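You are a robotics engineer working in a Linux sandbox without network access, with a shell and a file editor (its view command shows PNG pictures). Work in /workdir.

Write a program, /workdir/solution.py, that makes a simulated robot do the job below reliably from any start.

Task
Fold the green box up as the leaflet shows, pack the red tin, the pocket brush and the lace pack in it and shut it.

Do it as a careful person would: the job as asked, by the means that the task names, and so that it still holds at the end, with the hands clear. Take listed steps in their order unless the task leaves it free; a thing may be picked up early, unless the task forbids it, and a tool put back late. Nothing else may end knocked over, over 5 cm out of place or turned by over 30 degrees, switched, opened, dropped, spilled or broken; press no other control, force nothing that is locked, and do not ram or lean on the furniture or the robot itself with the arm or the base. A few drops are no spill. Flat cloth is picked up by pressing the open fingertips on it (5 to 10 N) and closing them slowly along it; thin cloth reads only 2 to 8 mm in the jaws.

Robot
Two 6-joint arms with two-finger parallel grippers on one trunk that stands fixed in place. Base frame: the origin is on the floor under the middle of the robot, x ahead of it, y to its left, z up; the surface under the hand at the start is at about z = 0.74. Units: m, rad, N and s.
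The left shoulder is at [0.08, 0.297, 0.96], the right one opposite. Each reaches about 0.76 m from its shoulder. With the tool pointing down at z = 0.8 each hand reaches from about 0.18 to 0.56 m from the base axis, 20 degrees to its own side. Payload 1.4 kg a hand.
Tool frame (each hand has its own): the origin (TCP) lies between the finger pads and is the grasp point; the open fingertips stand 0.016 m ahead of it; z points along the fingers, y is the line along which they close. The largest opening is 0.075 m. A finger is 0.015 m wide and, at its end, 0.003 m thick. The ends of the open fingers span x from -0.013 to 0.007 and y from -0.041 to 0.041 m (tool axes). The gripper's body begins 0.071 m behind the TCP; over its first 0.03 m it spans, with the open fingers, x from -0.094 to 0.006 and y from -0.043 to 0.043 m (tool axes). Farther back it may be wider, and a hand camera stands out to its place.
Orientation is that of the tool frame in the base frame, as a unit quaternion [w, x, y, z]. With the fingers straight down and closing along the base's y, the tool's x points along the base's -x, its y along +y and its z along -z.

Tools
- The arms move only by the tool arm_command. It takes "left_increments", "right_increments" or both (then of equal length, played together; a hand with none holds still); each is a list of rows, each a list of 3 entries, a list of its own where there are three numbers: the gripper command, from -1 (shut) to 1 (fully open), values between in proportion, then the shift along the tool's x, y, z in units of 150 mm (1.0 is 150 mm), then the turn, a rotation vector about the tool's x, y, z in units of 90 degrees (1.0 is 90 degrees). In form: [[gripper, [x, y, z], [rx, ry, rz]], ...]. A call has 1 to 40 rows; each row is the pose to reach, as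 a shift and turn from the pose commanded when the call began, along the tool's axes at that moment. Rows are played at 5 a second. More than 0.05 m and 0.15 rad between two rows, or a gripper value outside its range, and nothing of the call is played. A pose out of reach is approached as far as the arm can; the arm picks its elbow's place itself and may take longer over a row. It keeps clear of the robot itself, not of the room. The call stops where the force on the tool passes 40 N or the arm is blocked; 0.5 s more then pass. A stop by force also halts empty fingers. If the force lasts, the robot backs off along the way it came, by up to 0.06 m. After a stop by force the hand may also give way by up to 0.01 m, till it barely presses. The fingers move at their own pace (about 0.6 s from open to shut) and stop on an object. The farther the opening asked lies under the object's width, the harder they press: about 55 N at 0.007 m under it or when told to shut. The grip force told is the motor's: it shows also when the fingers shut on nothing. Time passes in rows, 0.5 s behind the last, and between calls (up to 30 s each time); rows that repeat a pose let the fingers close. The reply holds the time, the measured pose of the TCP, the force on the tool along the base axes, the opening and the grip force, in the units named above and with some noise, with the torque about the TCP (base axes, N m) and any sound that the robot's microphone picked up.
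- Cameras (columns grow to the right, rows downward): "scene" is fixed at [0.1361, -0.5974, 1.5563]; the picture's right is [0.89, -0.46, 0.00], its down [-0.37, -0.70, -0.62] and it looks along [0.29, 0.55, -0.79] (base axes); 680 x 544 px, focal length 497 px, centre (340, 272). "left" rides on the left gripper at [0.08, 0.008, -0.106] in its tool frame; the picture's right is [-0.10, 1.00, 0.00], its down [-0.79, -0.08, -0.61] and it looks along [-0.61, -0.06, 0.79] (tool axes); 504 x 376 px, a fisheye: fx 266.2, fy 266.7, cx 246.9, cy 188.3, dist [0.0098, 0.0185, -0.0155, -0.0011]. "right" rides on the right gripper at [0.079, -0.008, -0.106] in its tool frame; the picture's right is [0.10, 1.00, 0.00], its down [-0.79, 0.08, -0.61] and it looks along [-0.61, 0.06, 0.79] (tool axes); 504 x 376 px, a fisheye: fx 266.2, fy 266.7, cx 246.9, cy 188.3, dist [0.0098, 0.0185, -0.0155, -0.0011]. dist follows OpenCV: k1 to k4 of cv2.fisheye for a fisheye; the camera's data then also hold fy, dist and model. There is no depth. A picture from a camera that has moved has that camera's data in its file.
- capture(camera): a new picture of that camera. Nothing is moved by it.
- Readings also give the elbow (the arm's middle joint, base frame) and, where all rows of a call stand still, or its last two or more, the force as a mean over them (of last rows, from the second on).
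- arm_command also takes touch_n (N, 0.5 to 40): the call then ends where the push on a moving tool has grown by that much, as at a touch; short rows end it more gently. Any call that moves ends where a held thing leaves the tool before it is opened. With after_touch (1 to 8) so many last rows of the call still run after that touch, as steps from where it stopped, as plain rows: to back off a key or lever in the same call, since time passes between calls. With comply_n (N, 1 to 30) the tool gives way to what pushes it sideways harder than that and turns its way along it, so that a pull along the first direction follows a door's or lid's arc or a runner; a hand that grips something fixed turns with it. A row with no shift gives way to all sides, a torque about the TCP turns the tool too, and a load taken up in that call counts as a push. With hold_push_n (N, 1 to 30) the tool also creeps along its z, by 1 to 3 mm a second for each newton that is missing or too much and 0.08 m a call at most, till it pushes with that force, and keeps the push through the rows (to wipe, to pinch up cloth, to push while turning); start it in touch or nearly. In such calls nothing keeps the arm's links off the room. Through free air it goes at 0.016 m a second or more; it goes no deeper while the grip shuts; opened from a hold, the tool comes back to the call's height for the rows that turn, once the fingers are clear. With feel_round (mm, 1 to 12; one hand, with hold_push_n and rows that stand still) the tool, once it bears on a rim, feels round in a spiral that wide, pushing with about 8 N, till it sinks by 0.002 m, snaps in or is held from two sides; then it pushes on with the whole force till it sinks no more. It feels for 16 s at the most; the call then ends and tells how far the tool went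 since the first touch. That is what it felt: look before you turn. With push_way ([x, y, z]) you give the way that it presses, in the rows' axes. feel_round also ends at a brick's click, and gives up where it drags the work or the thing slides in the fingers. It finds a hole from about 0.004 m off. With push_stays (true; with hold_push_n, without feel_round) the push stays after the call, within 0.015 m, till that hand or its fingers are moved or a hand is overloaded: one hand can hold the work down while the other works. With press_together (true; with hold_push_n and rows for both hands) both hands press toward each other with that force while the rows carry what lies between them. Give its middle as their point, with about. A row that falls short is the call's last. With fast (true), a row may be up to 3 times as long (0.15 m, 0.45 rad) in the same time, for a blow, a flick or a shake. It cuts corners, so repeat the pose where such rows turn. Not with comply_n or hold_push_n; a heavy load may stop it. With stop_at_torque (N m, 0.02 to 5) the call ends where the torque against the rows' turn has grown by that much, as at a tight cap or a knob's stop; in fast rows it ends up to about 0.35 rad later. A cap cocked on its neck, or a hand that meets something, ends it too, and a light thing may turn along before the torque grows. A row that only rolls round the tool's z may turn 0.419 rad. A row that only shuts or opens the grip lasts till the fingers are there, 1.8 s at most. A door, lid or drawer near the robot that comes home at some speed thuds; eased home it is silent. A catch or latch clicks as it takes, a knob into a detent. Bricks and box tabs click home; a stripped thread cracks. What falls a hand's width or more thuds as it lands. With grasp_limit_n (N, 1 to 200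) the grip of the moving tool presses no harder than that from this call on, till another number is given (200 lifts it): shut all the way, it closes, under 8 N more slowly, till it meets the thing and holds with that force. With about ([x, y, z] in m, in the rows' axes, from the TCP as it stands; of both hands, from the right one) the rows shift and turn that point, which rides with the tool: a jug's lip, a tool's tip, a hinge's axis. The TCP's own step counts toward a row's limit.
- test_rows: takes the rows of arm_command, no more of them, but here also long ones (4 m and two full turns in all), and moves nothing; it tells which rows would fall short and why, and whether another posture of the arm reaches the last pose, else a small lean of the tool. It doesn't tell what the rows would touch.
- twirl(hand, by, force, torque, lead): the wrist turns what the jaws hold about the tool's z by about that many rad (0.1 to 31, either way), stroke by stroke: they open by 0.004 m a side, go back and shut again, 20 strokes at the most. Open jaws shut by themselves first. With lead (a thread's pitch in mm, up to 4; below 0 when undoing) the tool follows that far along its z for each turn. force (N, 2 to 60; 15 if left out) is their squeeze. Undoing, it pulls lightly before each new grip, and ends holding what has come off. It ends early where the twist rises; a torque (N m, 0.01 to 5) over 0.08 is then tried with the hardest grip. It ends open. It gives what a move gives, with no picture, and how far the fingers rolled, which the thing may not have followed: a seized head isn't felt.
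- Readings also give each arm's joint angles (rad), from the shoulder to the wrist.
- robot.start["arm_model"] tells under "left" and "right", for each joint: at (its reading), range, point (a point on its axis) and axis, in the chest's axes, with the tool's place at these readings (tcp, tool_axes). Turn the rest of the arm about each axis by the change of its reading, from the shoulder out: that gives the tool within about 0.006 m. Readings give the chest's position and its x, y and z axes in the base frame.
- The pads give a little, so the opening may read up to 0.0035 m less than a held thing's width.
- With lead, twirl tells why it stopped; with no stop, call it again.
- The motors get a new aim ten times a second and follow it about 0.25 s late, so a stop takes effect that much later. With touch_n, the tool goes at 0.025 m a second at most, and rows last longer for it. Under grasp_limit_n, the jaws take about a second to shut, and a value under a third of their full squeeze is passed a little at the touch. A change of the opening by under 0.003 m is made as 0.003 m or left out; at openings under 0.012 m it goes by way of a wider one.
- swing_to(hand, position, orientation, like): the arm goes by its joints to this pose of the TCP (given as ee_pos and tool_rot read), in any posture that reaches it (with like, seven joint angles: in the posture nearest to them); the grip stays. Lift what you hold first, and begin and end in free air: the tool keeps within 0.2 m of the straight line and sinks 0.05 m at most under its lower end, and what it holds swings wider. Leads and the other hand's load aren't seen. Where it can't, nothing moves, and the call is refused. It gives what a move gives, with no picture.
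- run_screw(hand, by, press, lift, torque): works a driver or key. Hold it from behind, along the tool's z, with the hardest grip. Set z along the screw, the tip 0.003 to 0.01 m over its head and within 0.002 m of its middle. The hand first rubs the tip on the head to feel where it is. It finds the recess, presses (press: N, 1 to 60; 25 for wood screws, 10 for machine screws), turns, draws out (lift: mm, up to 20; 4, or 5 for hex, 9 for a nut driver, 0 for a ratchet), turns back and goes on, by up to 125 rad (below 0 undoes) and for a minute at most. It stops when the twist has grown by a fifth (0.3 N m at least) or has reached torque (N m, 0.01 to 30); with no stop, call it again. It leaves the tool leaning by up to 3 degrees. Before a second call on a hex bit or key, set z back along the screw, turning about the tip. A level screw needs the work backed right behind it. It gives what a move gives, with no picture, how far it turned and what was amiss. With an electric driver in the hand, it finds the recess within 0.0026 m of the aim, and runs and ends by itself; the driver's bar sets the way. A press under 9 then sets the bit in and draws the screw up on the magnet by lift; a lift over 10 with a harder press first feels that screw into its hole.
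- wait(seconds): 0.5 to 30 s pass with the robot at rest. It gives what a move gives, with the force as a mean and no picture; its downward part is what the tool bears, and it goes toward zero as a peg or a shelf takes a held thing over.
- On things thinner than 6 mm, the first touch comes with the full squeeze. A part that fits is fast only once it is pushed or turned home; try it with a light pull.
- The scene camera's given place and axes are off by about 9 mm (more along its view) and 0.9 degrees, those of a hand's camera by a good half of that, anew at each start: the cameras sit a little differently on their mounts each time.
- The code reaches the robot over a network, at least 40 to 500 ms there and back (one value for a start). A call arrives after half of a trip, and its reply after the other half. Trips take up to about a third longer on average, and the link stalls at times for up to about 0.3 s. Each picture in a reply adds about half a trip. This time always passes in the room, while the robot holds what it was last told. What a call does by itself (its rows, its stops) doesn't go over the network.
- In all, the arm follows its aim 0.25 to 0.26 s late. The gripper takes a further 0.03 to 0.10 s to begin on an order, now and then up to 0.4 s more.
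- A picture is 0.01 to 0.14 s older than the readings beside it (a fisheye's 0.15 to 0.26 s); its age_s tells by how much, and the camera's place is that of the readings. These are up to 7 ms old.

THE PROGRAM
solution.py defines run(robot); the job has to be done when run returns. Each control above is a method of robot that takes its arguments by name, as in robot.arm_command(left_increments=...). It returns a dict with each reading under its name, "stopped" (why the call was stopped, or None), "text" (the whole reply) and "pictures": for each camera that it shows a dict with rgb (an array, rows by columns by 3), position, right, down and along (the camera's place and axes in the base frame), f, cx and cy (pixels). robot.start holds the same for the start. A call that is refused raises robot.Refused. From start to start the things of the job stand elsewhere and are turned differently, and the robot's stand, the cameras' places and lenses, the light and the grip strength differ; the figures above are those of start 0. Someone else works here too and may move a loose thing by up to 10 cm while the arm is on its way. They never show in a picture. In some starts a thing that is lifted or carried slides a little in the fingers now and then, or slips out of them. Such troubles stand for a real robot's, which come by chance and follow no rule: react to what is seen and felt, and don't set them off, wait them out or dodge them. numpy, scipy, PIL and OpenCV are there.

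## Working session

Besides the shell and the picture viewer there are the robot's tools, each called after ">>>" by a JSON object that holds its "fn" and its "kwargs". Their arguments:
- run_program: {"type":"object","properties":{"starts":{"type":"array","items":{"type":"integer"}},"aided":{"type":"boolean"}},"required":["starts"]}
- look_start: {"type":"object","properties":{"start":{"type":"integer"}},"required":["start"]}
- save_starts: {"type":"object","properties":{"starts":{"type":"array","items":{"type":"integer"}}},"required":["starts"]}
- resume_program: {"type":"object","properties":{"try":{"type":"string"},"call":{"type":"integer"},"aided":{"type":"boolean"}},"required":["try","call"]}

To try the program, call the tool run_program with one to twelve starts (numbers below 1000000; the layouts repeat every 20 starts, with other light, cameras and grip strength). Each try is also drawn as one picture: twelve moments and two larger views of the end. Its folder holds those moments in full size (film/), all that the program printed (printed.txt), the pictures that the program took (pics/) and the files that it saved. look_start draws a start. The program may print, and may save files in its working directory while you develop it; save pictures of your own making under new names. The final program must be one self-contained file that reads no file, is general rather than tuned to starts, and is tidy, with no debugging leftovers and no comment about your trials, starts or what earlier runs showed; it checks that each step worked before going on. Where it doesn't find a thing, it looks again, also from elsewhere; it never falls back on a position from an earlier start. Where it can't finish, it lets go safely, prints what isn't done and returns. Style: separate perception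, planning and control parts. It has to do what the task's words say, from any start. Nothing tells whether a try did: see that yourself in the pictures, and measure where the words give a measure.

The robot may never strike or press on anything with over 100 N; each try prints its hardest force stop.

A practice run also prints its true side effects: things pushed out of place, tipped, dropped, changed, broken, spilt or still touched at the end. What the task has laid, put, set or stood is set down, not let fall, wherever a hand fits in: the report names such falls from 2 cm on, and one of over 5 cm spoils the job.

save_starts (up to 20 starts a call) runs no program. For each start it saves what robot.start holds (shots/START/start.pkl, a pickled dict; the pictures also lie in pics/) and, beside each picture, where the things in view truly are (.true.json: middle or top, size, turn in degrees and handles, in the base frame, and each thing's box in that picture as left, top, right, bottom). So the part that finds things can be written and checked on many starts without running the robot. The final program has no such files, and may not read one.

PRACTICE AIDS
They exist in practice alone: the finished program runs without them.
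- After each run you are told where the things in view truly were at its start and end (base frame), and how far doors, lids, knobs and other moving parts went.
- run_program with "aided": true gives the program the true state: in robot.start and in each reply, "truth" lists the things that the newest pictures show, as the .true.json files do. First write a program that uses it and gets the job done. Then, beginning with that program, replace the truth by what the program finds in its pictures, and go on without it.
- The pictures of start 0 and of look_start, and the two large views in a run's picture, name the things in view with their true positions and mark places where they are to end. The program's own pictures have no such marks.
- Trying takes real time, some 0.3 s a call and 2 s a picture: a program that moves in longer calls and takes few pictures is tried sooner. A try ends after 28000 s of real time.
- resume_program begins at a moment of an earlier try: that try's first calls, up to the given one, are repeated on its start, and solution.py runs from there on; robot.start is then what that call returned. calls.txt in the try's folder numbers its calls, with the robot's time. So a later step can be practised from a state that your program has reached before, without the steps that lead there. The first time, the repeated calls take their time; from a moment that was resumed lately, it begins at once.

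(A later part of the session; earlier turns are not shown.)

View /workdir/v/all1.png

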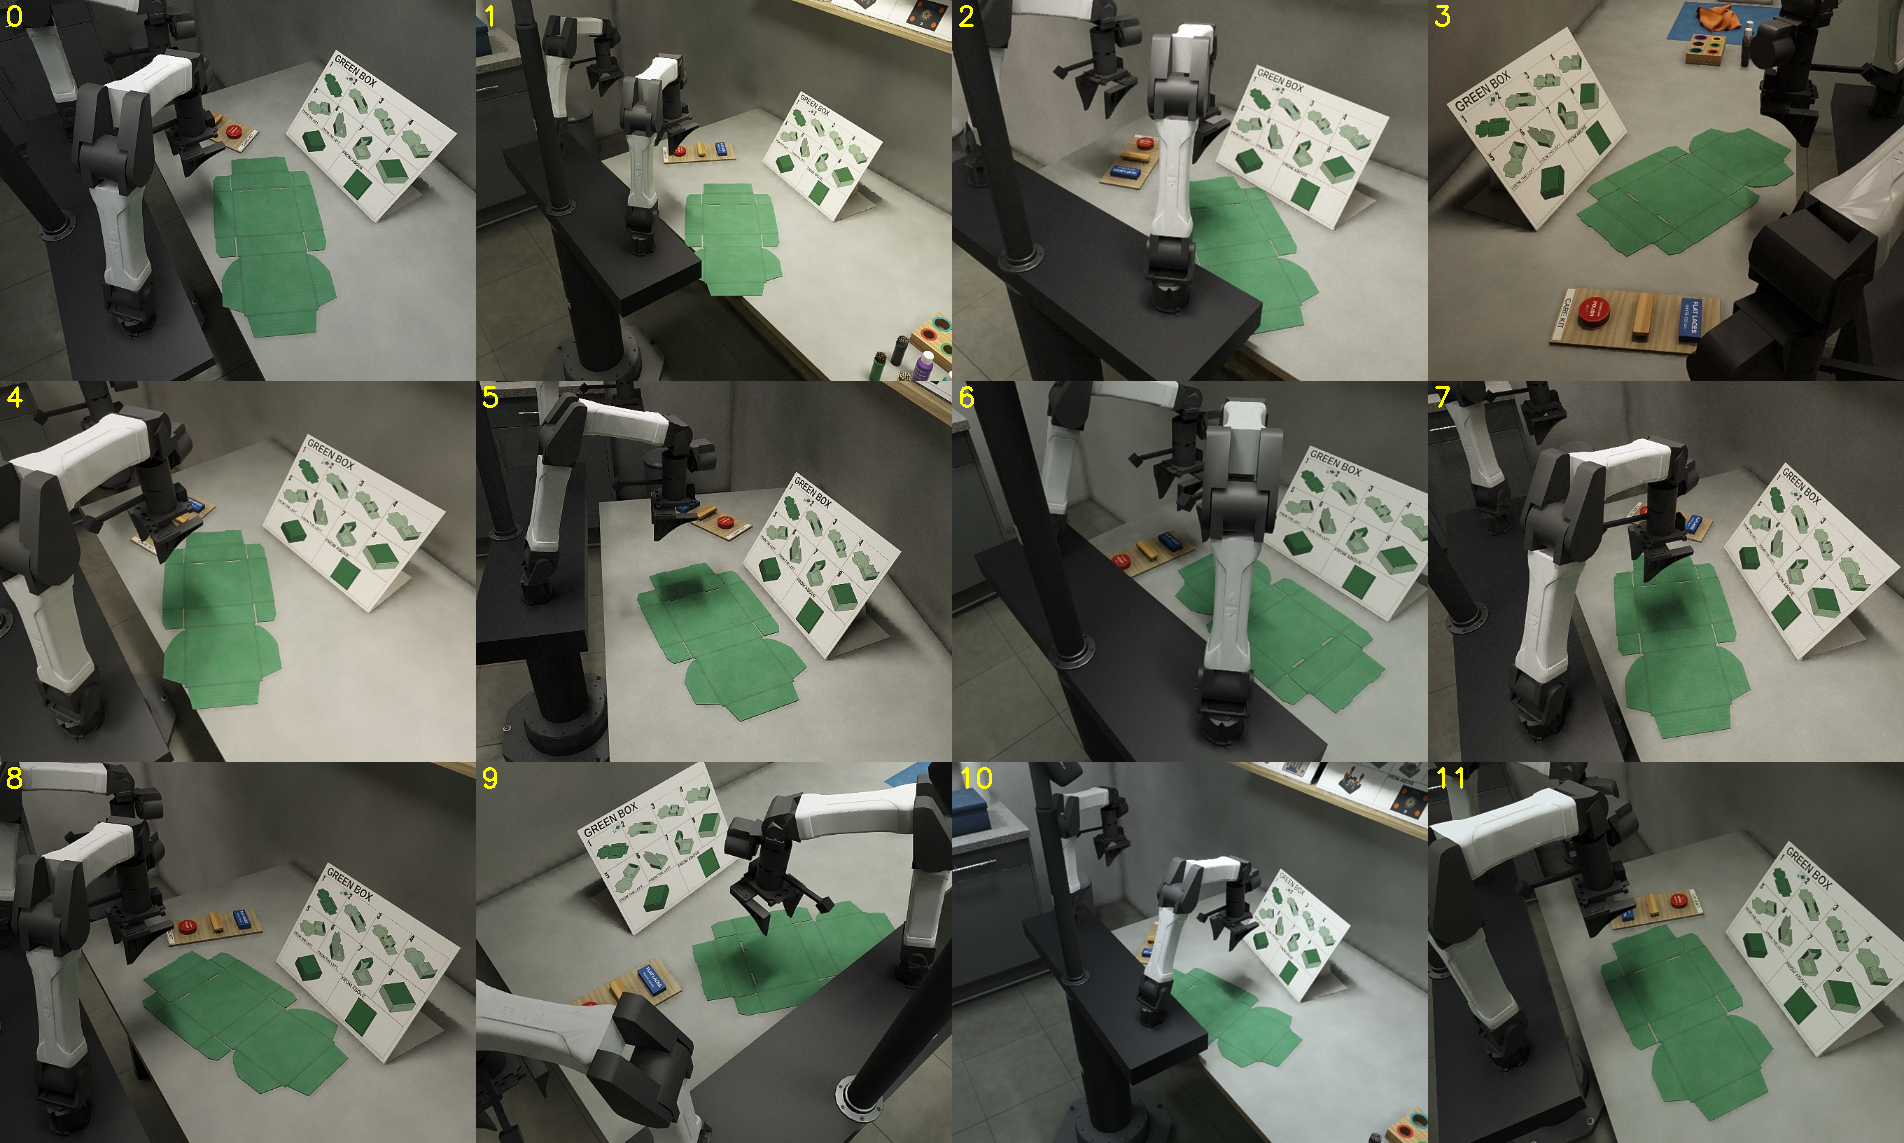

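View /workdir/v/leaf.png

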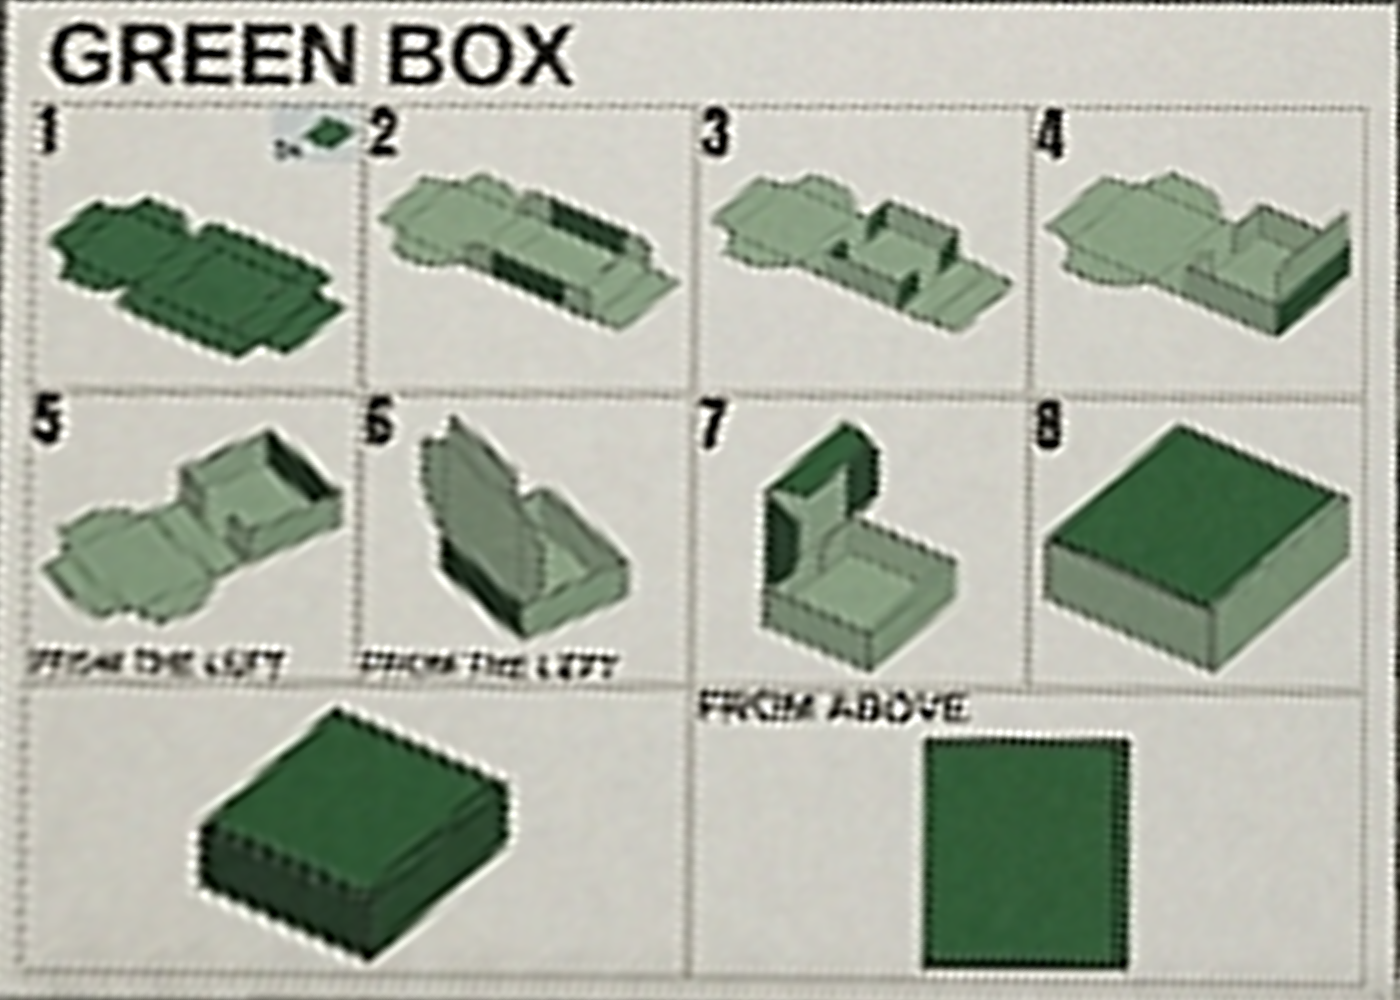

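View /workdir/v/all2.png

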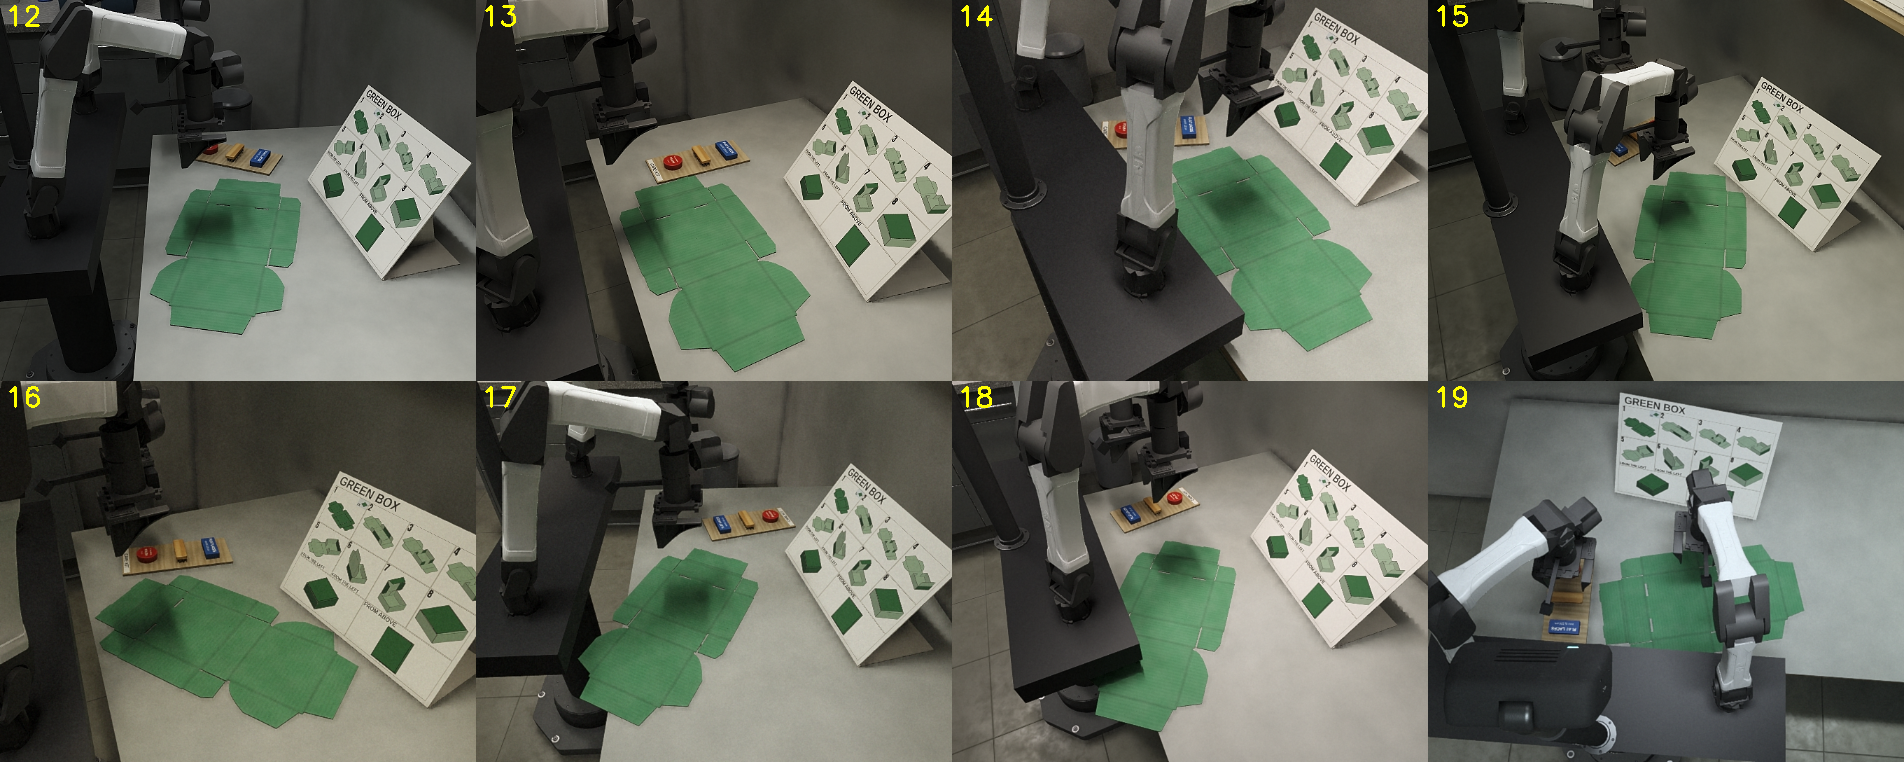

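```bash
cd /workdir; python3 - <<'E'
import json,pickle,numpy as np,collections
acc=collections.defaultdict(lambda: collections.defaultdict(list))
for i in range(20):
    th={}
    for c in ['scene','left','right']:
        for t in json.load(open(f'/workdir/shots/{i}/pics/000_{c}.true.json'))['things']: th[t['name']]=t
    b=th['green box']
    ax=np.array(th['green box front wall']['pivot'][:2])-np.array(th['green box back wall']['pivot'][:2]) if 'green box front wall' in th and 'green box back wall' in th else None
    a=np.radians(b['yaw']); R=np.array([[np.cos(a),-np.sin(a)],[np.sin(a),np.cos(a)]])
    c=np.array(b['centre'][:2])
    for n,t in th.items():
        if n.startswith('green box '):
            for k in ['centre','pivot','top']:
                if k in t: acc[n][k].append(R.T@(np.array(t[k][:2])-c))
            if 'handles' in t: acc[n]['h'].append(R.T@(np.array(t['handles'][0][:2])-c))
            if 'axis' in t: acc[n]['ax'].append(R.T@np.array(t['axis'][:2])/1000)
            if 'shut_open' in t: acc[n]['so'].append(np.array(t['shut_open'])/1000)
    print(i,[n for n in th if not n.startswith('green')])
for n in acc:
    print(n,{k:(np.round(np.mean(v,0)*1000,1).tolist(),len(v), round(float(np.std(v,0).max()*1000),1)) for k,v in acc[n].items()})
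E
```

```text
0 ['red tin', 'pocket brush', 'lace pack', 'goods board']
1 ['red tin', 'pocket brush', 'lace pack']
2 ['red tin', 'pocket brush', 'lace pack', 'goods board']
3 ['red tin', 'pocket brush', 'lace pack']
4 ['red tin', 'pocket brush', 'lace pack', 'goods board']
5 ['red tin', 'pocket brush', 'lace pack']
6 ['red tin', 'pocket brush', 'lace pack', 'goods board']
7 ['red tin', 'pocket brush', 'lace pack']
8 ['red tin', 'pocket brush', 'lace pack', 'goods board']
9 ['red tin', 'pocket brush', 'lace pack']
10 ['red tin', 'pocket brush', 'lace pack']
11 ['red tin', 'pocket brush', 'lace pack', 'goods board']
12 ['red tin', 'pocket brush', 'lace pack']
13 ['red tin', 'pocket brush', 'lace pack']
14 ['red tin', 'pocket brush', 'lace pack', 'goods board']
15 ['red tin', 'pocket brush', 'lace pack', 'goods board']
16 ['red tin', 'pocket brush', 'lace pack', 'goods board']
17 ['red tin', 'pocket brush', 'lace pack']
18 ['red tin', 'pocket brush', 'lace pack', 'goods board']
19 ['red tin', 'pocket brush', 'lace pack', 'goods board']
green box inside {'top': ([0.1, 1.9], 20, 0.4)}
green box right side {'centre': ([120.6, -0.1], 19, 0.9), 'pivot': ([91.5, 0.0], 19, 0.7), 'ax': ([-0.0, -1.0], 19, 0.0), 'so': ([90.0, 0.0], 19, 0.0)}
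green box right front ear {'centre': ([120.3, -107.6], 17, 0.9), 'pivot': ([121.1, -78.3], 17, 0.8), 'h': ([115.9, -130.2], 17, 1.0), 'ax': ([-1.0, 0.0], 17, 0.0), 'so': ([90.0, 0.0], 17, 0.0)}
green box right back ear {'centre': ([120.7, 107.5], 20, 0.8), 'pivot': ([121.3, 78.1], 20, 0.7), 'h': ([116.6, 130.2], 20, 0.7), 'ax': ([1.0, -0.0], 20, 0.0), 'so': ([90.0, 0.0], 20, 0.0)}
green box front wall {'centre': ([-0.2, -110.7], 20, 0.9), 'pivot': ([-0.2, -81.5], 20, 0.8), 'ax': ([-1.0, 0.0], 20, 0.0), 'so': ([90.0, 0.0], 20, 0.0)}
green box back wall {'centre': ([0.0, 110.8], 20, 0.7), 'pivot': ([0.1, 81.7], 20, 0.6), 'ax': ([1.0, -0.0], 20, 0.0), 'so': ([90.0, 0.0], 20, 0.0)}
green box wall top {'centre': ([-0.3, -143.1], 17, 0.9), 'pivot': ([-0.3, -139.5], 17, 0.9), 'ax': ([-1.0, 0.0], 17, 0.0), 'so': ([90.0, 0.0], 17, 0.0)}
green box right lid wing {'centre': ([109.5, 219.8], 14, 1.2), 'pivot': ([87.2, 216.4], 14, 1.1), 'h': ([129.1, 233.9], 14, 1.1), 'ax': ([-0.0, -1.0], 14, 0.0), 'so': ([90.0, 0.0], 14, 0.0)}
green box inner wall {'centre': ([-0.4, -174.8], 17, 1.3), 'pivot': ([-0.3, -146.3], 17, 1.0), 'h': ([-0.6, -195.6], 17, 1.4), 'ax': ([-1.0, 0.0], 17, 0.0), 'so': ([90.0, 0.0], 17, 0.0)}
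green box lid {'centre': ([0.4, 216.4], 14, 1.2), 'pivot': ([0.3, 139.5], 14, 0.8), 'ax': ([1.0, -0.0], 14, 0.0), 'so': ([90.0, 0.0], 14, 0.0)}
green box left side {'centre': ([-120.6, 0.3], 19, 0.8), 'pivot': ([-91.5, 0.3], 19, 0.7), 'ax': ([0.0, 1.0], 19, 0.0), 'so': ([90.0, 0.0], 19, 0.0)}
green box left front ear {'centre': ([-120.6, -107.3], 12, 0.9), 'pivot': ([-121.3, -78.0], 12, 0.9), 'h': ([-109.4, -129.8], 12, 1.0), 'ax': ([-1.0, 0.0], 12, 0.0), 'so': ([90.0, 0.0], 12, 0.0)}
green box lid flap {'centre': ([-0.7, 317.2], 3, 1.3), 'pivot': ([-0.8, 292.7], 3, 1.1), 'h': ([-1.0, 334.6], 3, 1.4), 'ax': ([1.0, 0.0], 3, 0.0), 'so': ([90.0, 0.0], 3, 0.0)}
green box left lid wing {'centre': ([-109.4, 220.0], 4, 1.2), 'pivot': ([-87.0, 216.4], 4, 1.2), 'h': ([-129.1, 233.7], 4, 1.2), 'ax': ([-0.0, 1.0], 4, 0.0), 'so': ([90.0, 0.0], 4, 0.0)}
green box left back ear {'centre': ([-120.2, 108.0], 13, 0.8), 'pivot': ([-121.3, 78.5], 13, 0.9), 'h': ([-108.9, 130.5], 13, 0.8), 'ax': ([1.0, -0.0], 13, 0.0), 'so': ([90.0, 0.0], 13, 0.0)}
```

```bash
cd /workdir; mkdir -p dev
cat > dev/lib.py <<'E'
import numpy as np, math
from scipy.spatial.transform import Rotation as Rot
def rv(v): return Rot.from_rotvec(np.asarray(v,float)).as_matrix()
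def logR(R): return Rot.from_matrix(R).as_rotvec()
def q2R(q): return Rot.from_quat([q[1],q[2],q[3],q[0]]).as_matrix()
def R2q(R):
    q=Rot.from_matrix(R).as_quat(); return [float(q[3]),float(q[0]),float(q[1]),float(q[2])]
def unit(v):
    v=np.asarray(v,float); return v/np.linalg.norm(v)
def frame(z,x):
    z=unit(z); x=np.asarray(x,float); x=unit(x-z*(x@z)); return np.column_stack([x,np.cross(z,x),z])
def frame_y(z,y):
    z=unit(z); y=np.asarray(y,float); y=unit(y-z*(y@z)); return np.column_stack([np.cross(y,z),y,z])
DOWN=frame([0,0,-1],[-1,0,0])
class Bot:
    def __init__(s,robot):
        s.r=robot; s.last=robot.start; s.truth={}
        s.cmd={h:s.meas(h) for h in('left','right')}
        s.grip={h:min(1,2*s.last[h+'_finger_gap']/0.075-1) for h in('left','right')}
        s.note(robot.start)
    def note(s,rep):
        if 'left_ee_pos' in rep: s.last=rep
        for t in rep.get('truth') or []: s.truth[t['name']]=t
        return rep
    def meas(s,h): return np.array(s.last[h+'_ee_pos']),q2R(s.last[h+'_tool_rot'])
    def force(s,h): return np.array(s.last[h+'_contact_force'])
    def play(s,paths,**kw):
        """paths: hand -> list of (p,R,g)"""
        n=max(len(v) for v in paths.values())
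        paths={h:list(v)+[v[-1]]*(n-len(v)) for h,v in paths.items()}
        for i in range(0,n,40):
            a={}
            for h,v in paths.items():
                p0,R0=s.cmd[h]
                a[h+'_increments']=[[float(g),(R0.T@(p-p0)/0.15).tolist(),(logR(R0.T@R)/(np.pi/2)).tolist()] for p,R,g in v[i:i+40]]
            rep=s.note(s.r.arm_command(**a,**kw))
            for h,v in paths.items():
                p,R,g=v[i:i+40][-1]; s.grip[h]=g
                s.cmd[h]=s.meas(h) if rep['stopped'] else (np.array(p),R)
            if rep['stopped']: print('STOPPED',rep['stopped']); break
        return rep
    def line(s,h,ways,step=0.03,astep=0.12,start=None):
        p0,R0=start or s.cmd[h]; g0=s.grip[h]; out=[]
        for w in ways:
            p=p0 if w[0] is None else np.array(w[0],float); R=R0 if len(w)<2 or w[1] is None else w[1]; g=w[2] if len(w)>2 else g0
            d=logR(R0.T@R); n=max(1,math.ceil(np.linalg.norm(p-p0)/step),math.ceil(np.linalg.norm(d)/astep))
            out+=[(p0+(p-p0)*k/n,R0@rv(d*k/n),g) for k in range(1,n+1)]
            p0,R0,g0=p,R,g
        return out
    def go(s,h,*ways,step=0.03,astep=0.12,**kw):
        return s.play({h:s.line(h,ways,step,astep)},**kw)
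    def show(s,h,tag=''):
        p,R=s.meas(h); pc,Rc=s.cmd[h]
        print(f"{tag} t={s.last['time_s']:.1f} {h} p={np.round(p*1000,1)} lag={np.round((p-pc)*1000,1)} rot={np.round(np.degrees(logR(R@Rc.T)),1)} F={s.force(h)} gap={s.last[h+'_finger_gap']}")
    def cap(s,c): return s.note(s.r.capture(camera=c))
    def angles(s,tag=''):
        print(tag,{n[10:]:t['now'] for n,t in s.truth.items() if 'now' in t and abs(t['now'])>.4},'box',s.truth['green box']['centre'],s.truth['green box']['yaw'],s.truth['green box']['tilt'])
E
cat > dev/e1.py <<'E'
import time,os
def run(robot):
    print(os.getcwd(), [m for m in dir(robot) if not m.startswith('_')])
    b=Bot(robot)
    t=time.time()
    rep=b.go('left',([0.33,0.1,0.90],DOWN))
    print(time.time()-t, rep.keys(), rep['text'], rep['pictures'].keys())
    b.show('left')
    # right camera looks at the left gripper
    Rr=frame([0,0.5,-0.87],[0,-0.87,-0.5])
    b.go('right',([0.33,-0.10,0.85],frame([0,0.3,-0.95],[0,-1,0])))
    b.show('right')
    t=time.time();rep=b.cap('right');print(time.time()-t,rep.keys(),rep['text'])
    b.cap('scene')
    b.go('left',([0.33,0.1,0.90],rv([0,0,-np.pi/2])@DOWN))
    b.show('left');b.cap('right');b.cap('scene')
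    b.go('left',(None,None,-1));b.cap('right');b.cap('left')
    b.go('left',([0.33,0.1,0.90],rv([0,0,np.pi/4])@DOWN))
    b.show('left');b.cap('right');b.cap('scene')
    b.go('left',([0.33,0.3,0.95],DOWN))
    b.go('right',([0.62,-0.18,0.95],frame([0.5,0,-0.87],[-1,0,0])))
    b.show('right');b.cap('right');b.cap('scene')
E
cat dev/lib.py dev/e1.py > solution.py
```

```text
(no output)
```

>>> {"fn": "run_program", "kwargs": {"starts": [0], "aided": true}}

```text
start 0: the program ran to its end; ended at 29 s after 17 calls; force stops 0; side effects: none; picture: runs/002_start0/film.png
truly, at the start (base frame, m): green box middle [0.463, -0.123, 0.741], turned 157.0 degrees; red tin middle [0.521, 0.194, 0.757], turned 31.0 degrees; green box inside top [0.462, -0.125, 0.743], turned 157.0 degrees; pocket brush middle [0.478, 0.267, 0.758], turned 31.0 degrees; lace pack middle [0.437, 0.335, 0.756], turned 31.0 degrees; green box right side middle [0.351, -0.077, 0.741], turned to -0.0 degrees (shut 90.0, open 0.0); green box right front ear middle [0.393, 0.022, 0.741], turned to -0.0 degrees (shut 90.0, open 0.0); green box right back ear middle [0.31, -0.176, 0.741], turned to 0.0 degrees (shut 90.0, open 0.0); goods board middle [0.483, 0.258, 0.744], turned 31.0 degrees; green box front wall middle [0.506, -0.021, 0.741], turned to -0.0 degrees (shut 90.0, open 0.0); green box back wall middle [0.42, -0.226, 0.741], turned to -0.0 degrees (shut 90.0, open 0.0); green box wall top middle [0.518, 0.009, 0.741], turned to -0.0 degrees (shut 90.0, open 0.0); green box right lid wing middle [0.277, -0.284, 0.741], turned to 0.0 degrees (shut 90.0, open 0.0); green box inner wall middle [0.53, 0.038, 0.741], turned to -0.0 degrees (shut 90.0, open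 0.0); green box lid middle [0.379, -0.323, 0.741], turned to 0.0 degrees (shut 90.0, open 0.0); green box left side middle [0.574, -0.17, 0.741], turned to 0.0 degrees (shut 90.0, open 0.0)
truly, at the end (base frame, m): green box middle [0.463, -0.123, 0.741], turned 157.0 degrees; red tin middle [0.521, 0.194, 0.757], turned 31.0 degrees; green box inside top [0.462, -0.125, 0.743], turned 157.0 degrees; pocket brush middle [0.478, 0.267, 0.758], turned 31.0 degrees; lace pack middle [0.437, 0.335, 0.756], turned 31.0 degrees; green box left side middle [0.574, -0.17, 0.741], turned to 0.0 degrees (shut 90.0, open 0.0); leaflet middle [0.789, -0.087, 0.873], turned -86.0 degrees; green box left front ear middle [0.615, -0.071, 0.741], turned to -0.0 degrees (shut 90.0, open 0.0); green box left back ear middle [0.532, -0.269, 0.741], turned to 0.0 degrees (shut 90.0, open 0.0); goods board middle [0.483, 0.258, 0.744], turned 31.0 degrees; green box front wall middle [0.506, -0.021, 0.741], turned to -0.0 degrees (shut 90.0, open 0.0); green box back wall middle [0.42, -0.226, 0.741], turned to -0.0 degrees (shut 90.0, open 0.0); green box wall top middle [0.518, 0.009, 0.741], turned to -0.0 degrees (shut 90.0, open 0.0); green box inner wall middle [0.53, 0.038, 0.741], turned to -0.0 degrees (shut 90.0, open 0.0); green box left lid wing middle [0.478, -0.368, 0.741], turned to 0.0 degrees (shut 90.0, open 0.0); green box lid middle [0.379, -0.323, 0.741], turned to 0.0 degrees (shut 90.0, open 0.0)
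truly, parts that move: green box right side turns from 90 (shut) to 0 (open) degrees: -0 at the start, -0 to -0 on the way, -0 at the end; green box right front ear turns from 90 (shut) to 0 (open) degrees: -0 at the start, -0 to -0 on the way, -0 at the end; green box right back ear turns from 90 (shut) to 0 (open) degrees: 0 at the start, 0 to 0 on the way, 0 at the end; green box front wall turns from 90 (shut) to 0 (open) degrees: -0 at the start, -0 to -0 on the way, -0 at the end; green box back wall turns from 90 (shut) to 0 (open) degrees: -0 at the start, -0 to -0 on the way, -0 at the end; green box wall top turns from 90 (shut) to 0 (open) degrees: -0 at the start, -0 to -0 on the way, -0 at the end; green box right lid wing turns from 90 (shut) to 0 (open) degrees: 0 at the start, 0 to 0 on the way, 0 at the end; green box inner wall turns from 90 (shut) to 0 (open) degrees: -0 at the start, -0 to -0 on the way, -0 at the end
/workdir/runs/002_start0 ['Refused', 'start']
1.1365244388580322 dict_keys(['stopped', 'text', 'time_s', 'left_ee_pos', 'left_tool_rot', 'left_contact_force', 'left_torque', 'left_finger_gap', 'left_finger_force', 'left_joint angles', 'left_elbow', 'right_ee_pos', 'right_tool_rot', 'right_contact_force', 'right_torque', 'right_finger_gap', 'right_finger_force', 'right_joint angles', 'right_elbow', "left joints allow a turn about the tool's z of", 'chest position', 'chest axes', 'truth', 'pictures']) time_s: 2.0
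left_ee_pos: [0.3288, 0.1017, 0.9023]
left_tool_rot: [-0.002, 0.0, 1.0, -0.003]
left_contact_force: [-4.3, 2.9, -1.5]
left_torque: [-0.04, 0.01, 0.01]
left_finger_gap: 0.075
left_finger_force: 0.1
left_joint angles: [0.562, 0.41, 0.0, 1.641, 1.091, 1.566, 0.562]
left_elbow: [0.1662, 0.2329, 1.2021]
right_ee_pos: [0.2717, -0.0342, 0.9518]
right_tool_rot: [0.004, -0.002, 1.0, -0.002]
right_contact_force: [-1.1, 0.5, -0.3]
right_torque: [-0.02, 0.02, -0.01]
right_finger_gap: 0.075
right_finger_force: 0.0
right_joint angles: [0.808, 0.375, 0.0, 1.489, 1.276, 1.578, 0.805]
right_elbow: [0.141, -0.216, 1.206]
left joints allow a turn about the tool's z of: [0.0, -1.396]
chest position: [0.0, 0.0, 0.96]
chest axes: [[1.0, 0.0, 0.0], [0.0, 1.0, 0.0], [0.0, 0.0, 1.0]] dict_keys([])
 t=2.0 left p=[328.8 101.7 902.3] lag=[-1.2  1.7  2.3] rot=[-0.3  0.2  0. ] F=[-4.3  2.9 -1.5] gap=0.075
 t=5.8 right p=[331.3 -99.3 851.5] lag=[1.3 0.7 1.5] rot=[-0.1 -0.2  0.1] F=[-1.9 -0.1  0.7] gap=0.075
0.9765195846557617 dict_keys(['stopped', 'text', 'taken', 'truth', 'pictures']) taken
 t=10.9 left p=[329.3 102.1 900. ] lag=[-0.7  2.1  0. ] rot=[0.2 0.2 0.2] F=[ 2.2 -1.8  0.2] gap=0.075
 t=20.1 left p=[328.2 101.1 900. ] lag=[-1.8  1.1  0. ] rot=[ 0.3  0.5 -0.4] F=[-2.3  0.8 -1.5] gap=0.0
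 t=27.6 right p=[ 616.1 -180.1  956.8] lag=[-3.9 -0.1  6.8] rot=[ 0.3 -1.1  1.3] F=[-1.3  0.1  0.8] gap=0.075
```

```bash
cd /workdir; ls runs/002_start0 runs/002_start0/pics runs/002_start0/film; cat runs/002_start0/calls.txt | cut -c1-150 | head -20; cat > dev/mont.py <<'E'
import sys,cv2,numpy as np
out=sys.argv[1]; cols=int(sys.argv[2]); w=int(sys.argv[3]); fs=sys.argv[4:]
ims=[]
for f in fs:
    im=cv2.imread(f); im=cv2.resize(im,(w,int(w*0.78)),interpolation=cv2.INTER_AREA if w<im.shape[1] else cv2.INTER_CUBIC)
    cv2.putText(im,f.split('/')[-1][:-4],(4,16),0,0.5,(0,255,255),1); ims.append(im)
while len(ims)%cols: ims.append(ims[0]*0)
cv2.imwrite(out,np.vstack([np.hstack(ims[i:i+cols]) for i in range(0,len(ims),cols)]))
E
python3 dev/mont.py v/m.png 3 620 runs/002_start0/pics/*right.png runs/002_start0/pics/*left.png
```

```text
runs/002_start0:
calls.txt
film
film.png
pics
printed.txt
solution.py

runs/002_start0/film:
00_0s.png
01_6s.png
02_6s.png
03_7s.png
04_12s.png
05_20s.png
06_20s.png
07_21s.png
08_28s.png
09_29s.png
10_29s.png
11_29s.png

runs/002_start0/pics:
000_left.json
000_left.png
000_right.json
000_right.png
000_scene.json
000_scene.png
004_right.json
004_right.png
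005_scene.json
005_scene.png
007_right.json
007_right.png
008_scene.json
008_scene.png
010_right.json
010_right.png
011_left.json
011_left.png
014_right.json
014_right.png
015_scene.json
015_scene.png
019_right.json
019_right.png
020_scene.json
020_scene.png
1 2.0 s arm_command
2 5.8 s arm_command
3 6.2 s capture
4 6.8 s capture
5 10.9 s arm_command
6 11.3 s capture
7 12.0 s capture
8 13.8 s arm_command
9 14.3 s capture
10 14.9 s capture
11 20.1 s arm_command
12 20.6 s capture
13 21.3 s capture
14 23.9 s arm_command
15 27.6 s arm_command
16 28.1 s capture
17 28.7 s capture
```

View /workdir/v/m.png

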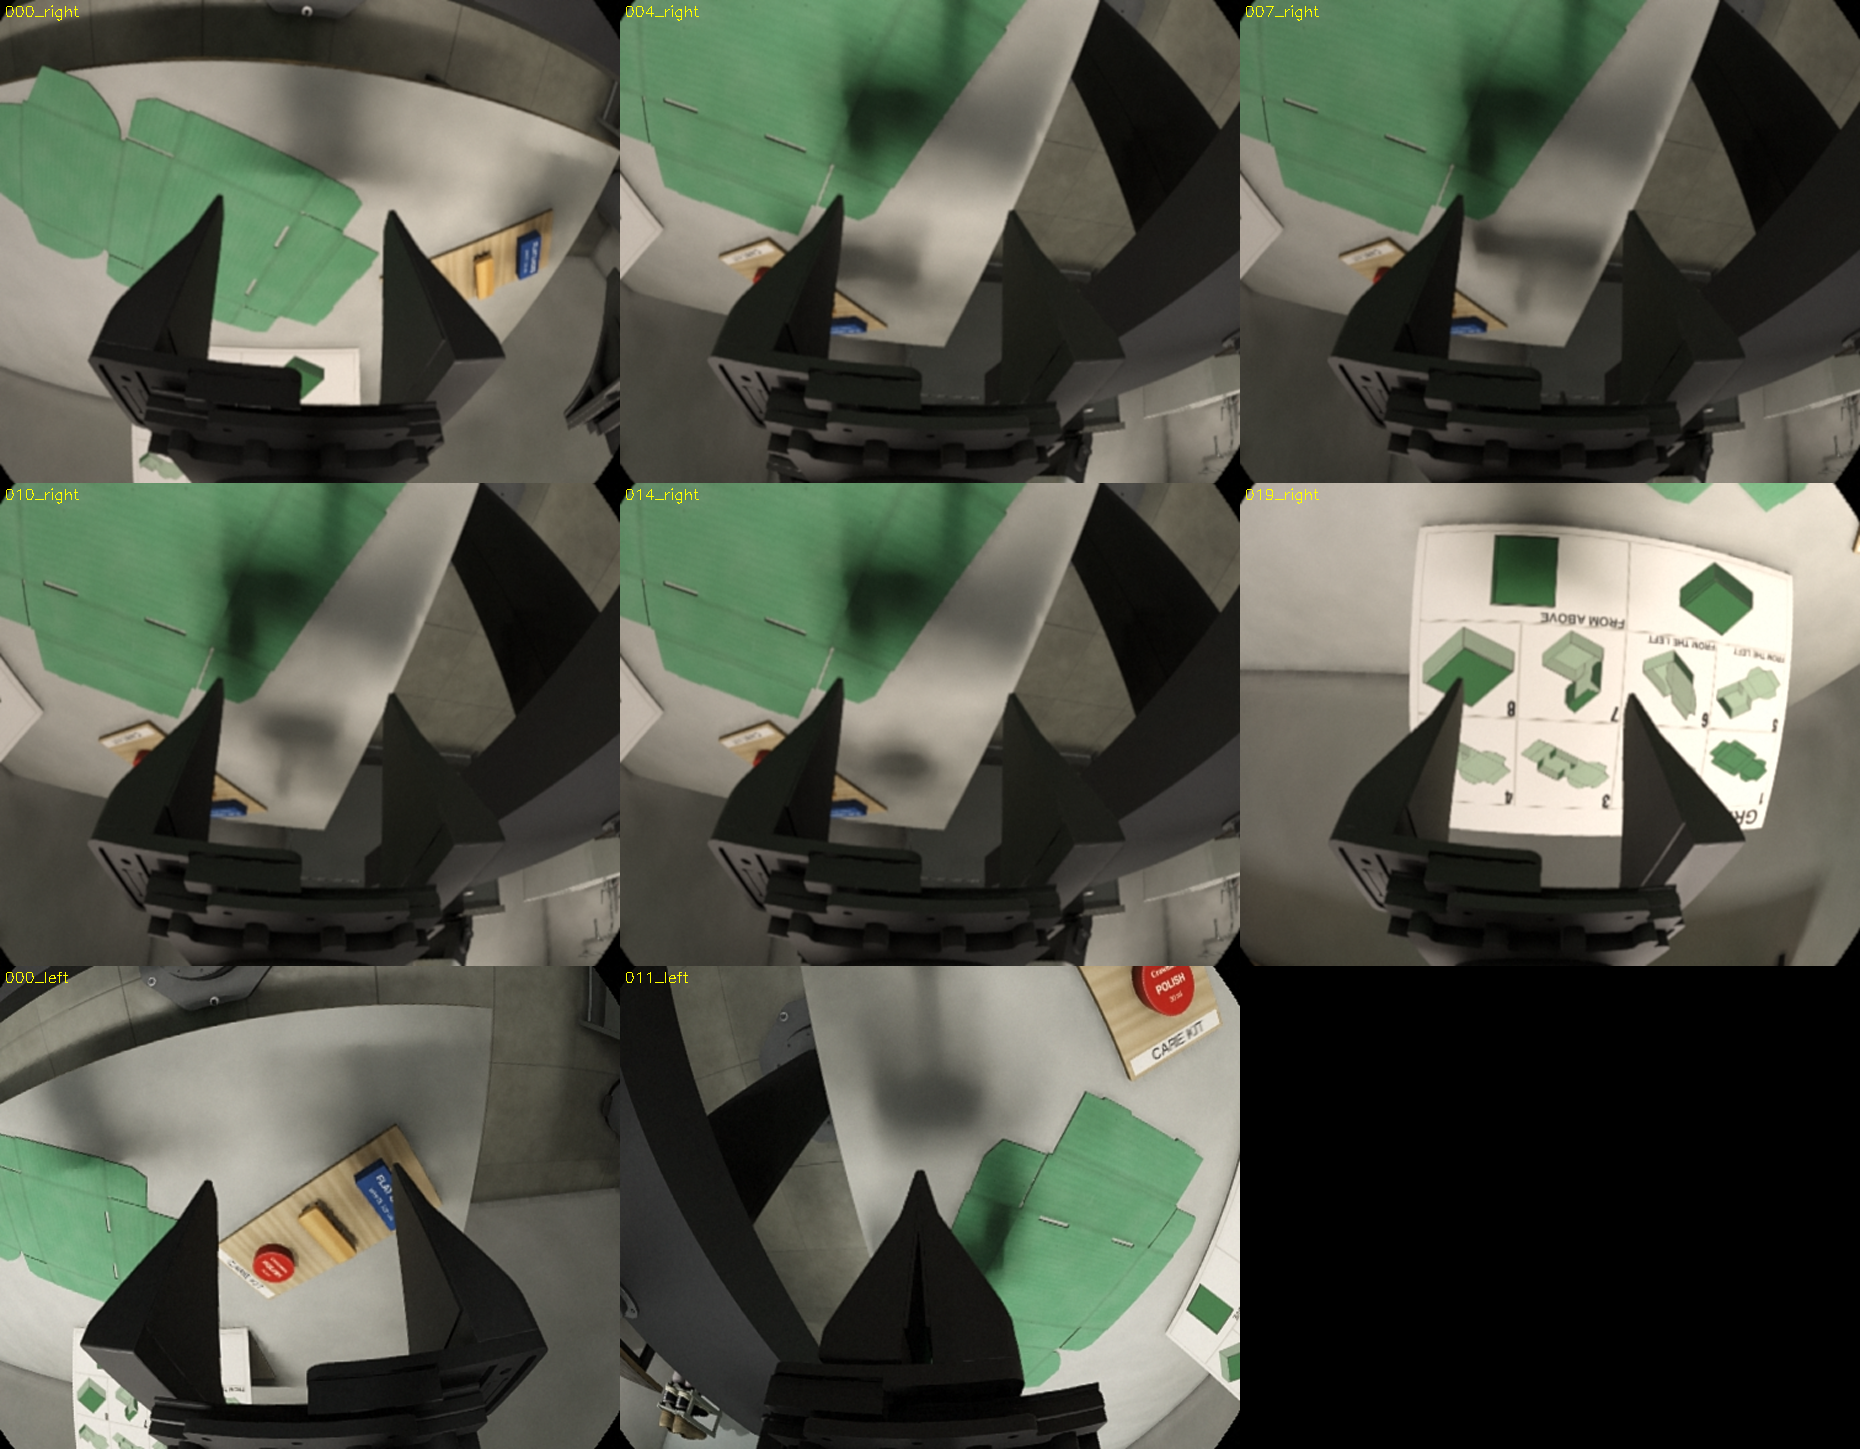

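View /workdir/runs/002_start0/film.png

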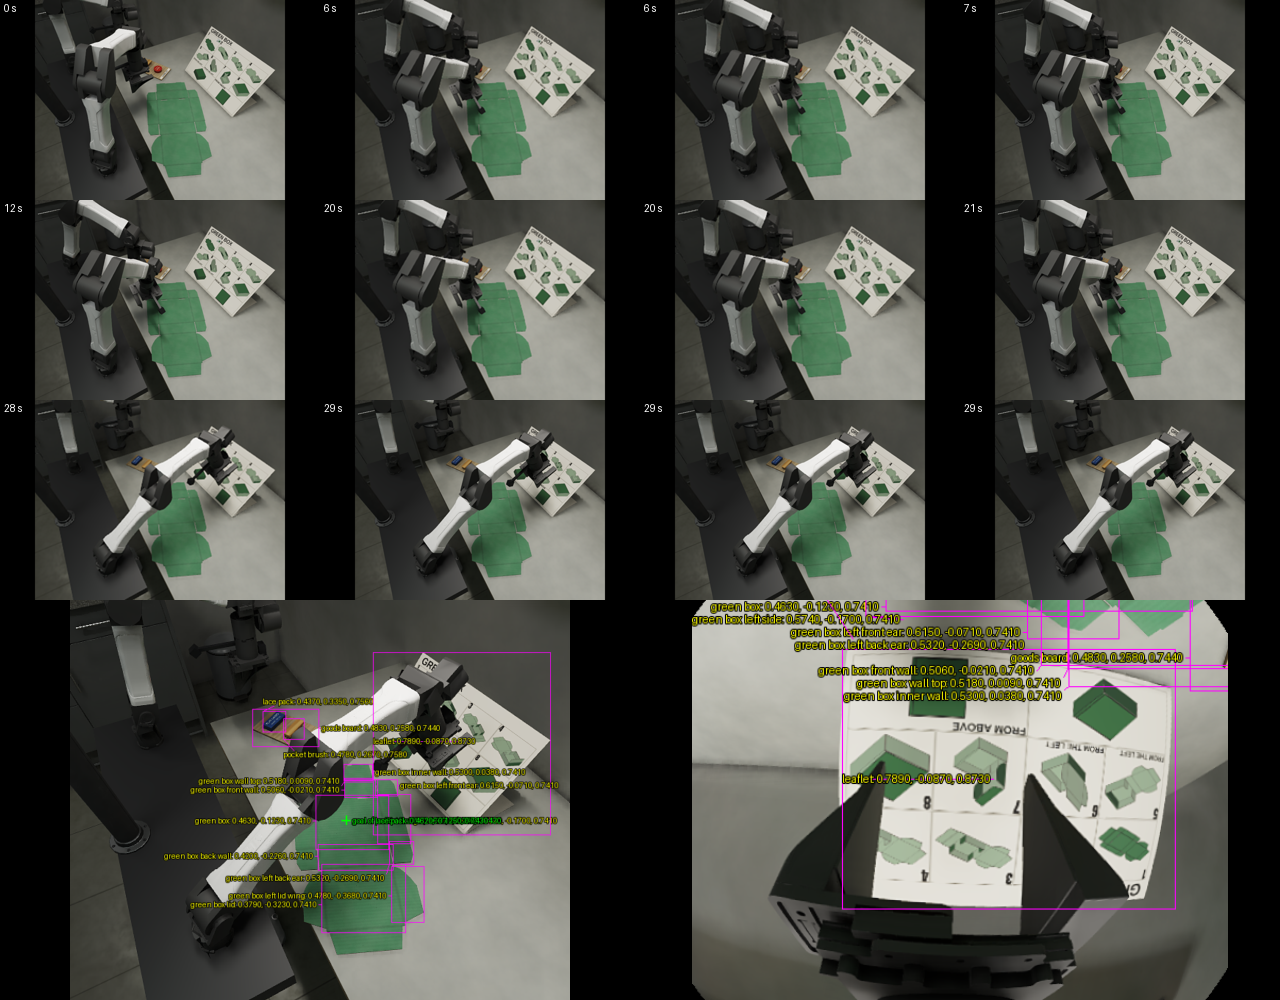

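```bash
cd /workdir; cat > dev/cam.py <<'E'
import numpy as np, cv2, json
class Cam:
    def __init__(s,d):
        s.p=np.array(d['position'],float); M=np.column_stack([d['right'],d['down'],d['along']]).astype(float)
        u,_,vt=np.linalg.svd(M); s.R=u@vt
        s.f=np.array([d['f'],d.get('fy',d['f'])],float); s.c=np.array([d['cx'],d['cy']],float)
        s.k=np.array(d['dist'],float) if d.get('model')=='fisheye' else None
        s.rgb=d.get('rgb')
    def proj(s,P):
        q=(np.asarray(P,float)-s.p)@s.R
        if s.k is None: return q[...,:2]/q[...,2:]*s.f+s.c
        r=np.linalg.norm(q[...,:2],axis=-1)+1e-12; t=np.arctan2(r,q[...,2]); t2=t*t
        td=t*(1+t2*(s.k[0]+t2*(s.k[1]+t2*(s.k[2]+t2*s.k[3]))))
        return q[...,:2]*(td/r)[...,None]*s.f+s.c
    def ray(s,uv):
        m=(np.asarray(uv,float)-s.c)/s.f
        if s.k is None: q=np.concatenate([m,np.ones(m.shape[:-1]+(1,))],-1)
        else:
            td=np.linalg.norm(m,axis=-1)+1e-12; t=td.copy()
            for _ in range(8):
                t2=t*t; t=td/(1+t2*(s.k[0]+t2*(s.k[1]+t2*(s.k[2]+t2*s.k[3]))))
            q=np.concatenate([m*(np.sin(t)/td)[...,None],np.cos(t)[...,None]],-1)
        q=q/np.linalg.norm(q,axis=-1,keepdims=True)
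        return q@s.R.T
def load(path):
    d=json.load(open(path[:-4]+'.json')); d['rgb']=cv2.imread(path)[...,::-1].copy(); return Cam(d)
E
python3 - <<'E'
import sys; sys.path.insert(0,'/workdir/dev')
from cam import *
outs=[]
for i in (0,13,12):
    c=load(f'/workdir/shots/{i}/pics/000_scene.png')
    b=[t for t in json.load(open(f'/workdir/shots/{i}/pics/000_scene.true.json'))['things'] if t['name']=='green box'][0]
    a=np.radians(b['yaw'])
    X,Y=np.meshgrid(np.arange(-180,180,.5)/1000,np.arange(-230,370,.5)/1000)
    P=np.stack([b['centre'][0]+np.cos(a)*X-np.sin(a)*Y,b['centre'][1]+np.sin(a)*X+np.cos(a)*Y,X*0+.743],-1)
    uv=c.proj(P).astype(np.float32)
    outs.append(cv2.remap(c.rgb[...,::-1],uv[...,0],uv[...,1],cv2.INTER_CUBIC))
cv2.imwrite('/workdir/v/m.png',np.hstack(outs))
E
```

```text
(no output)
```

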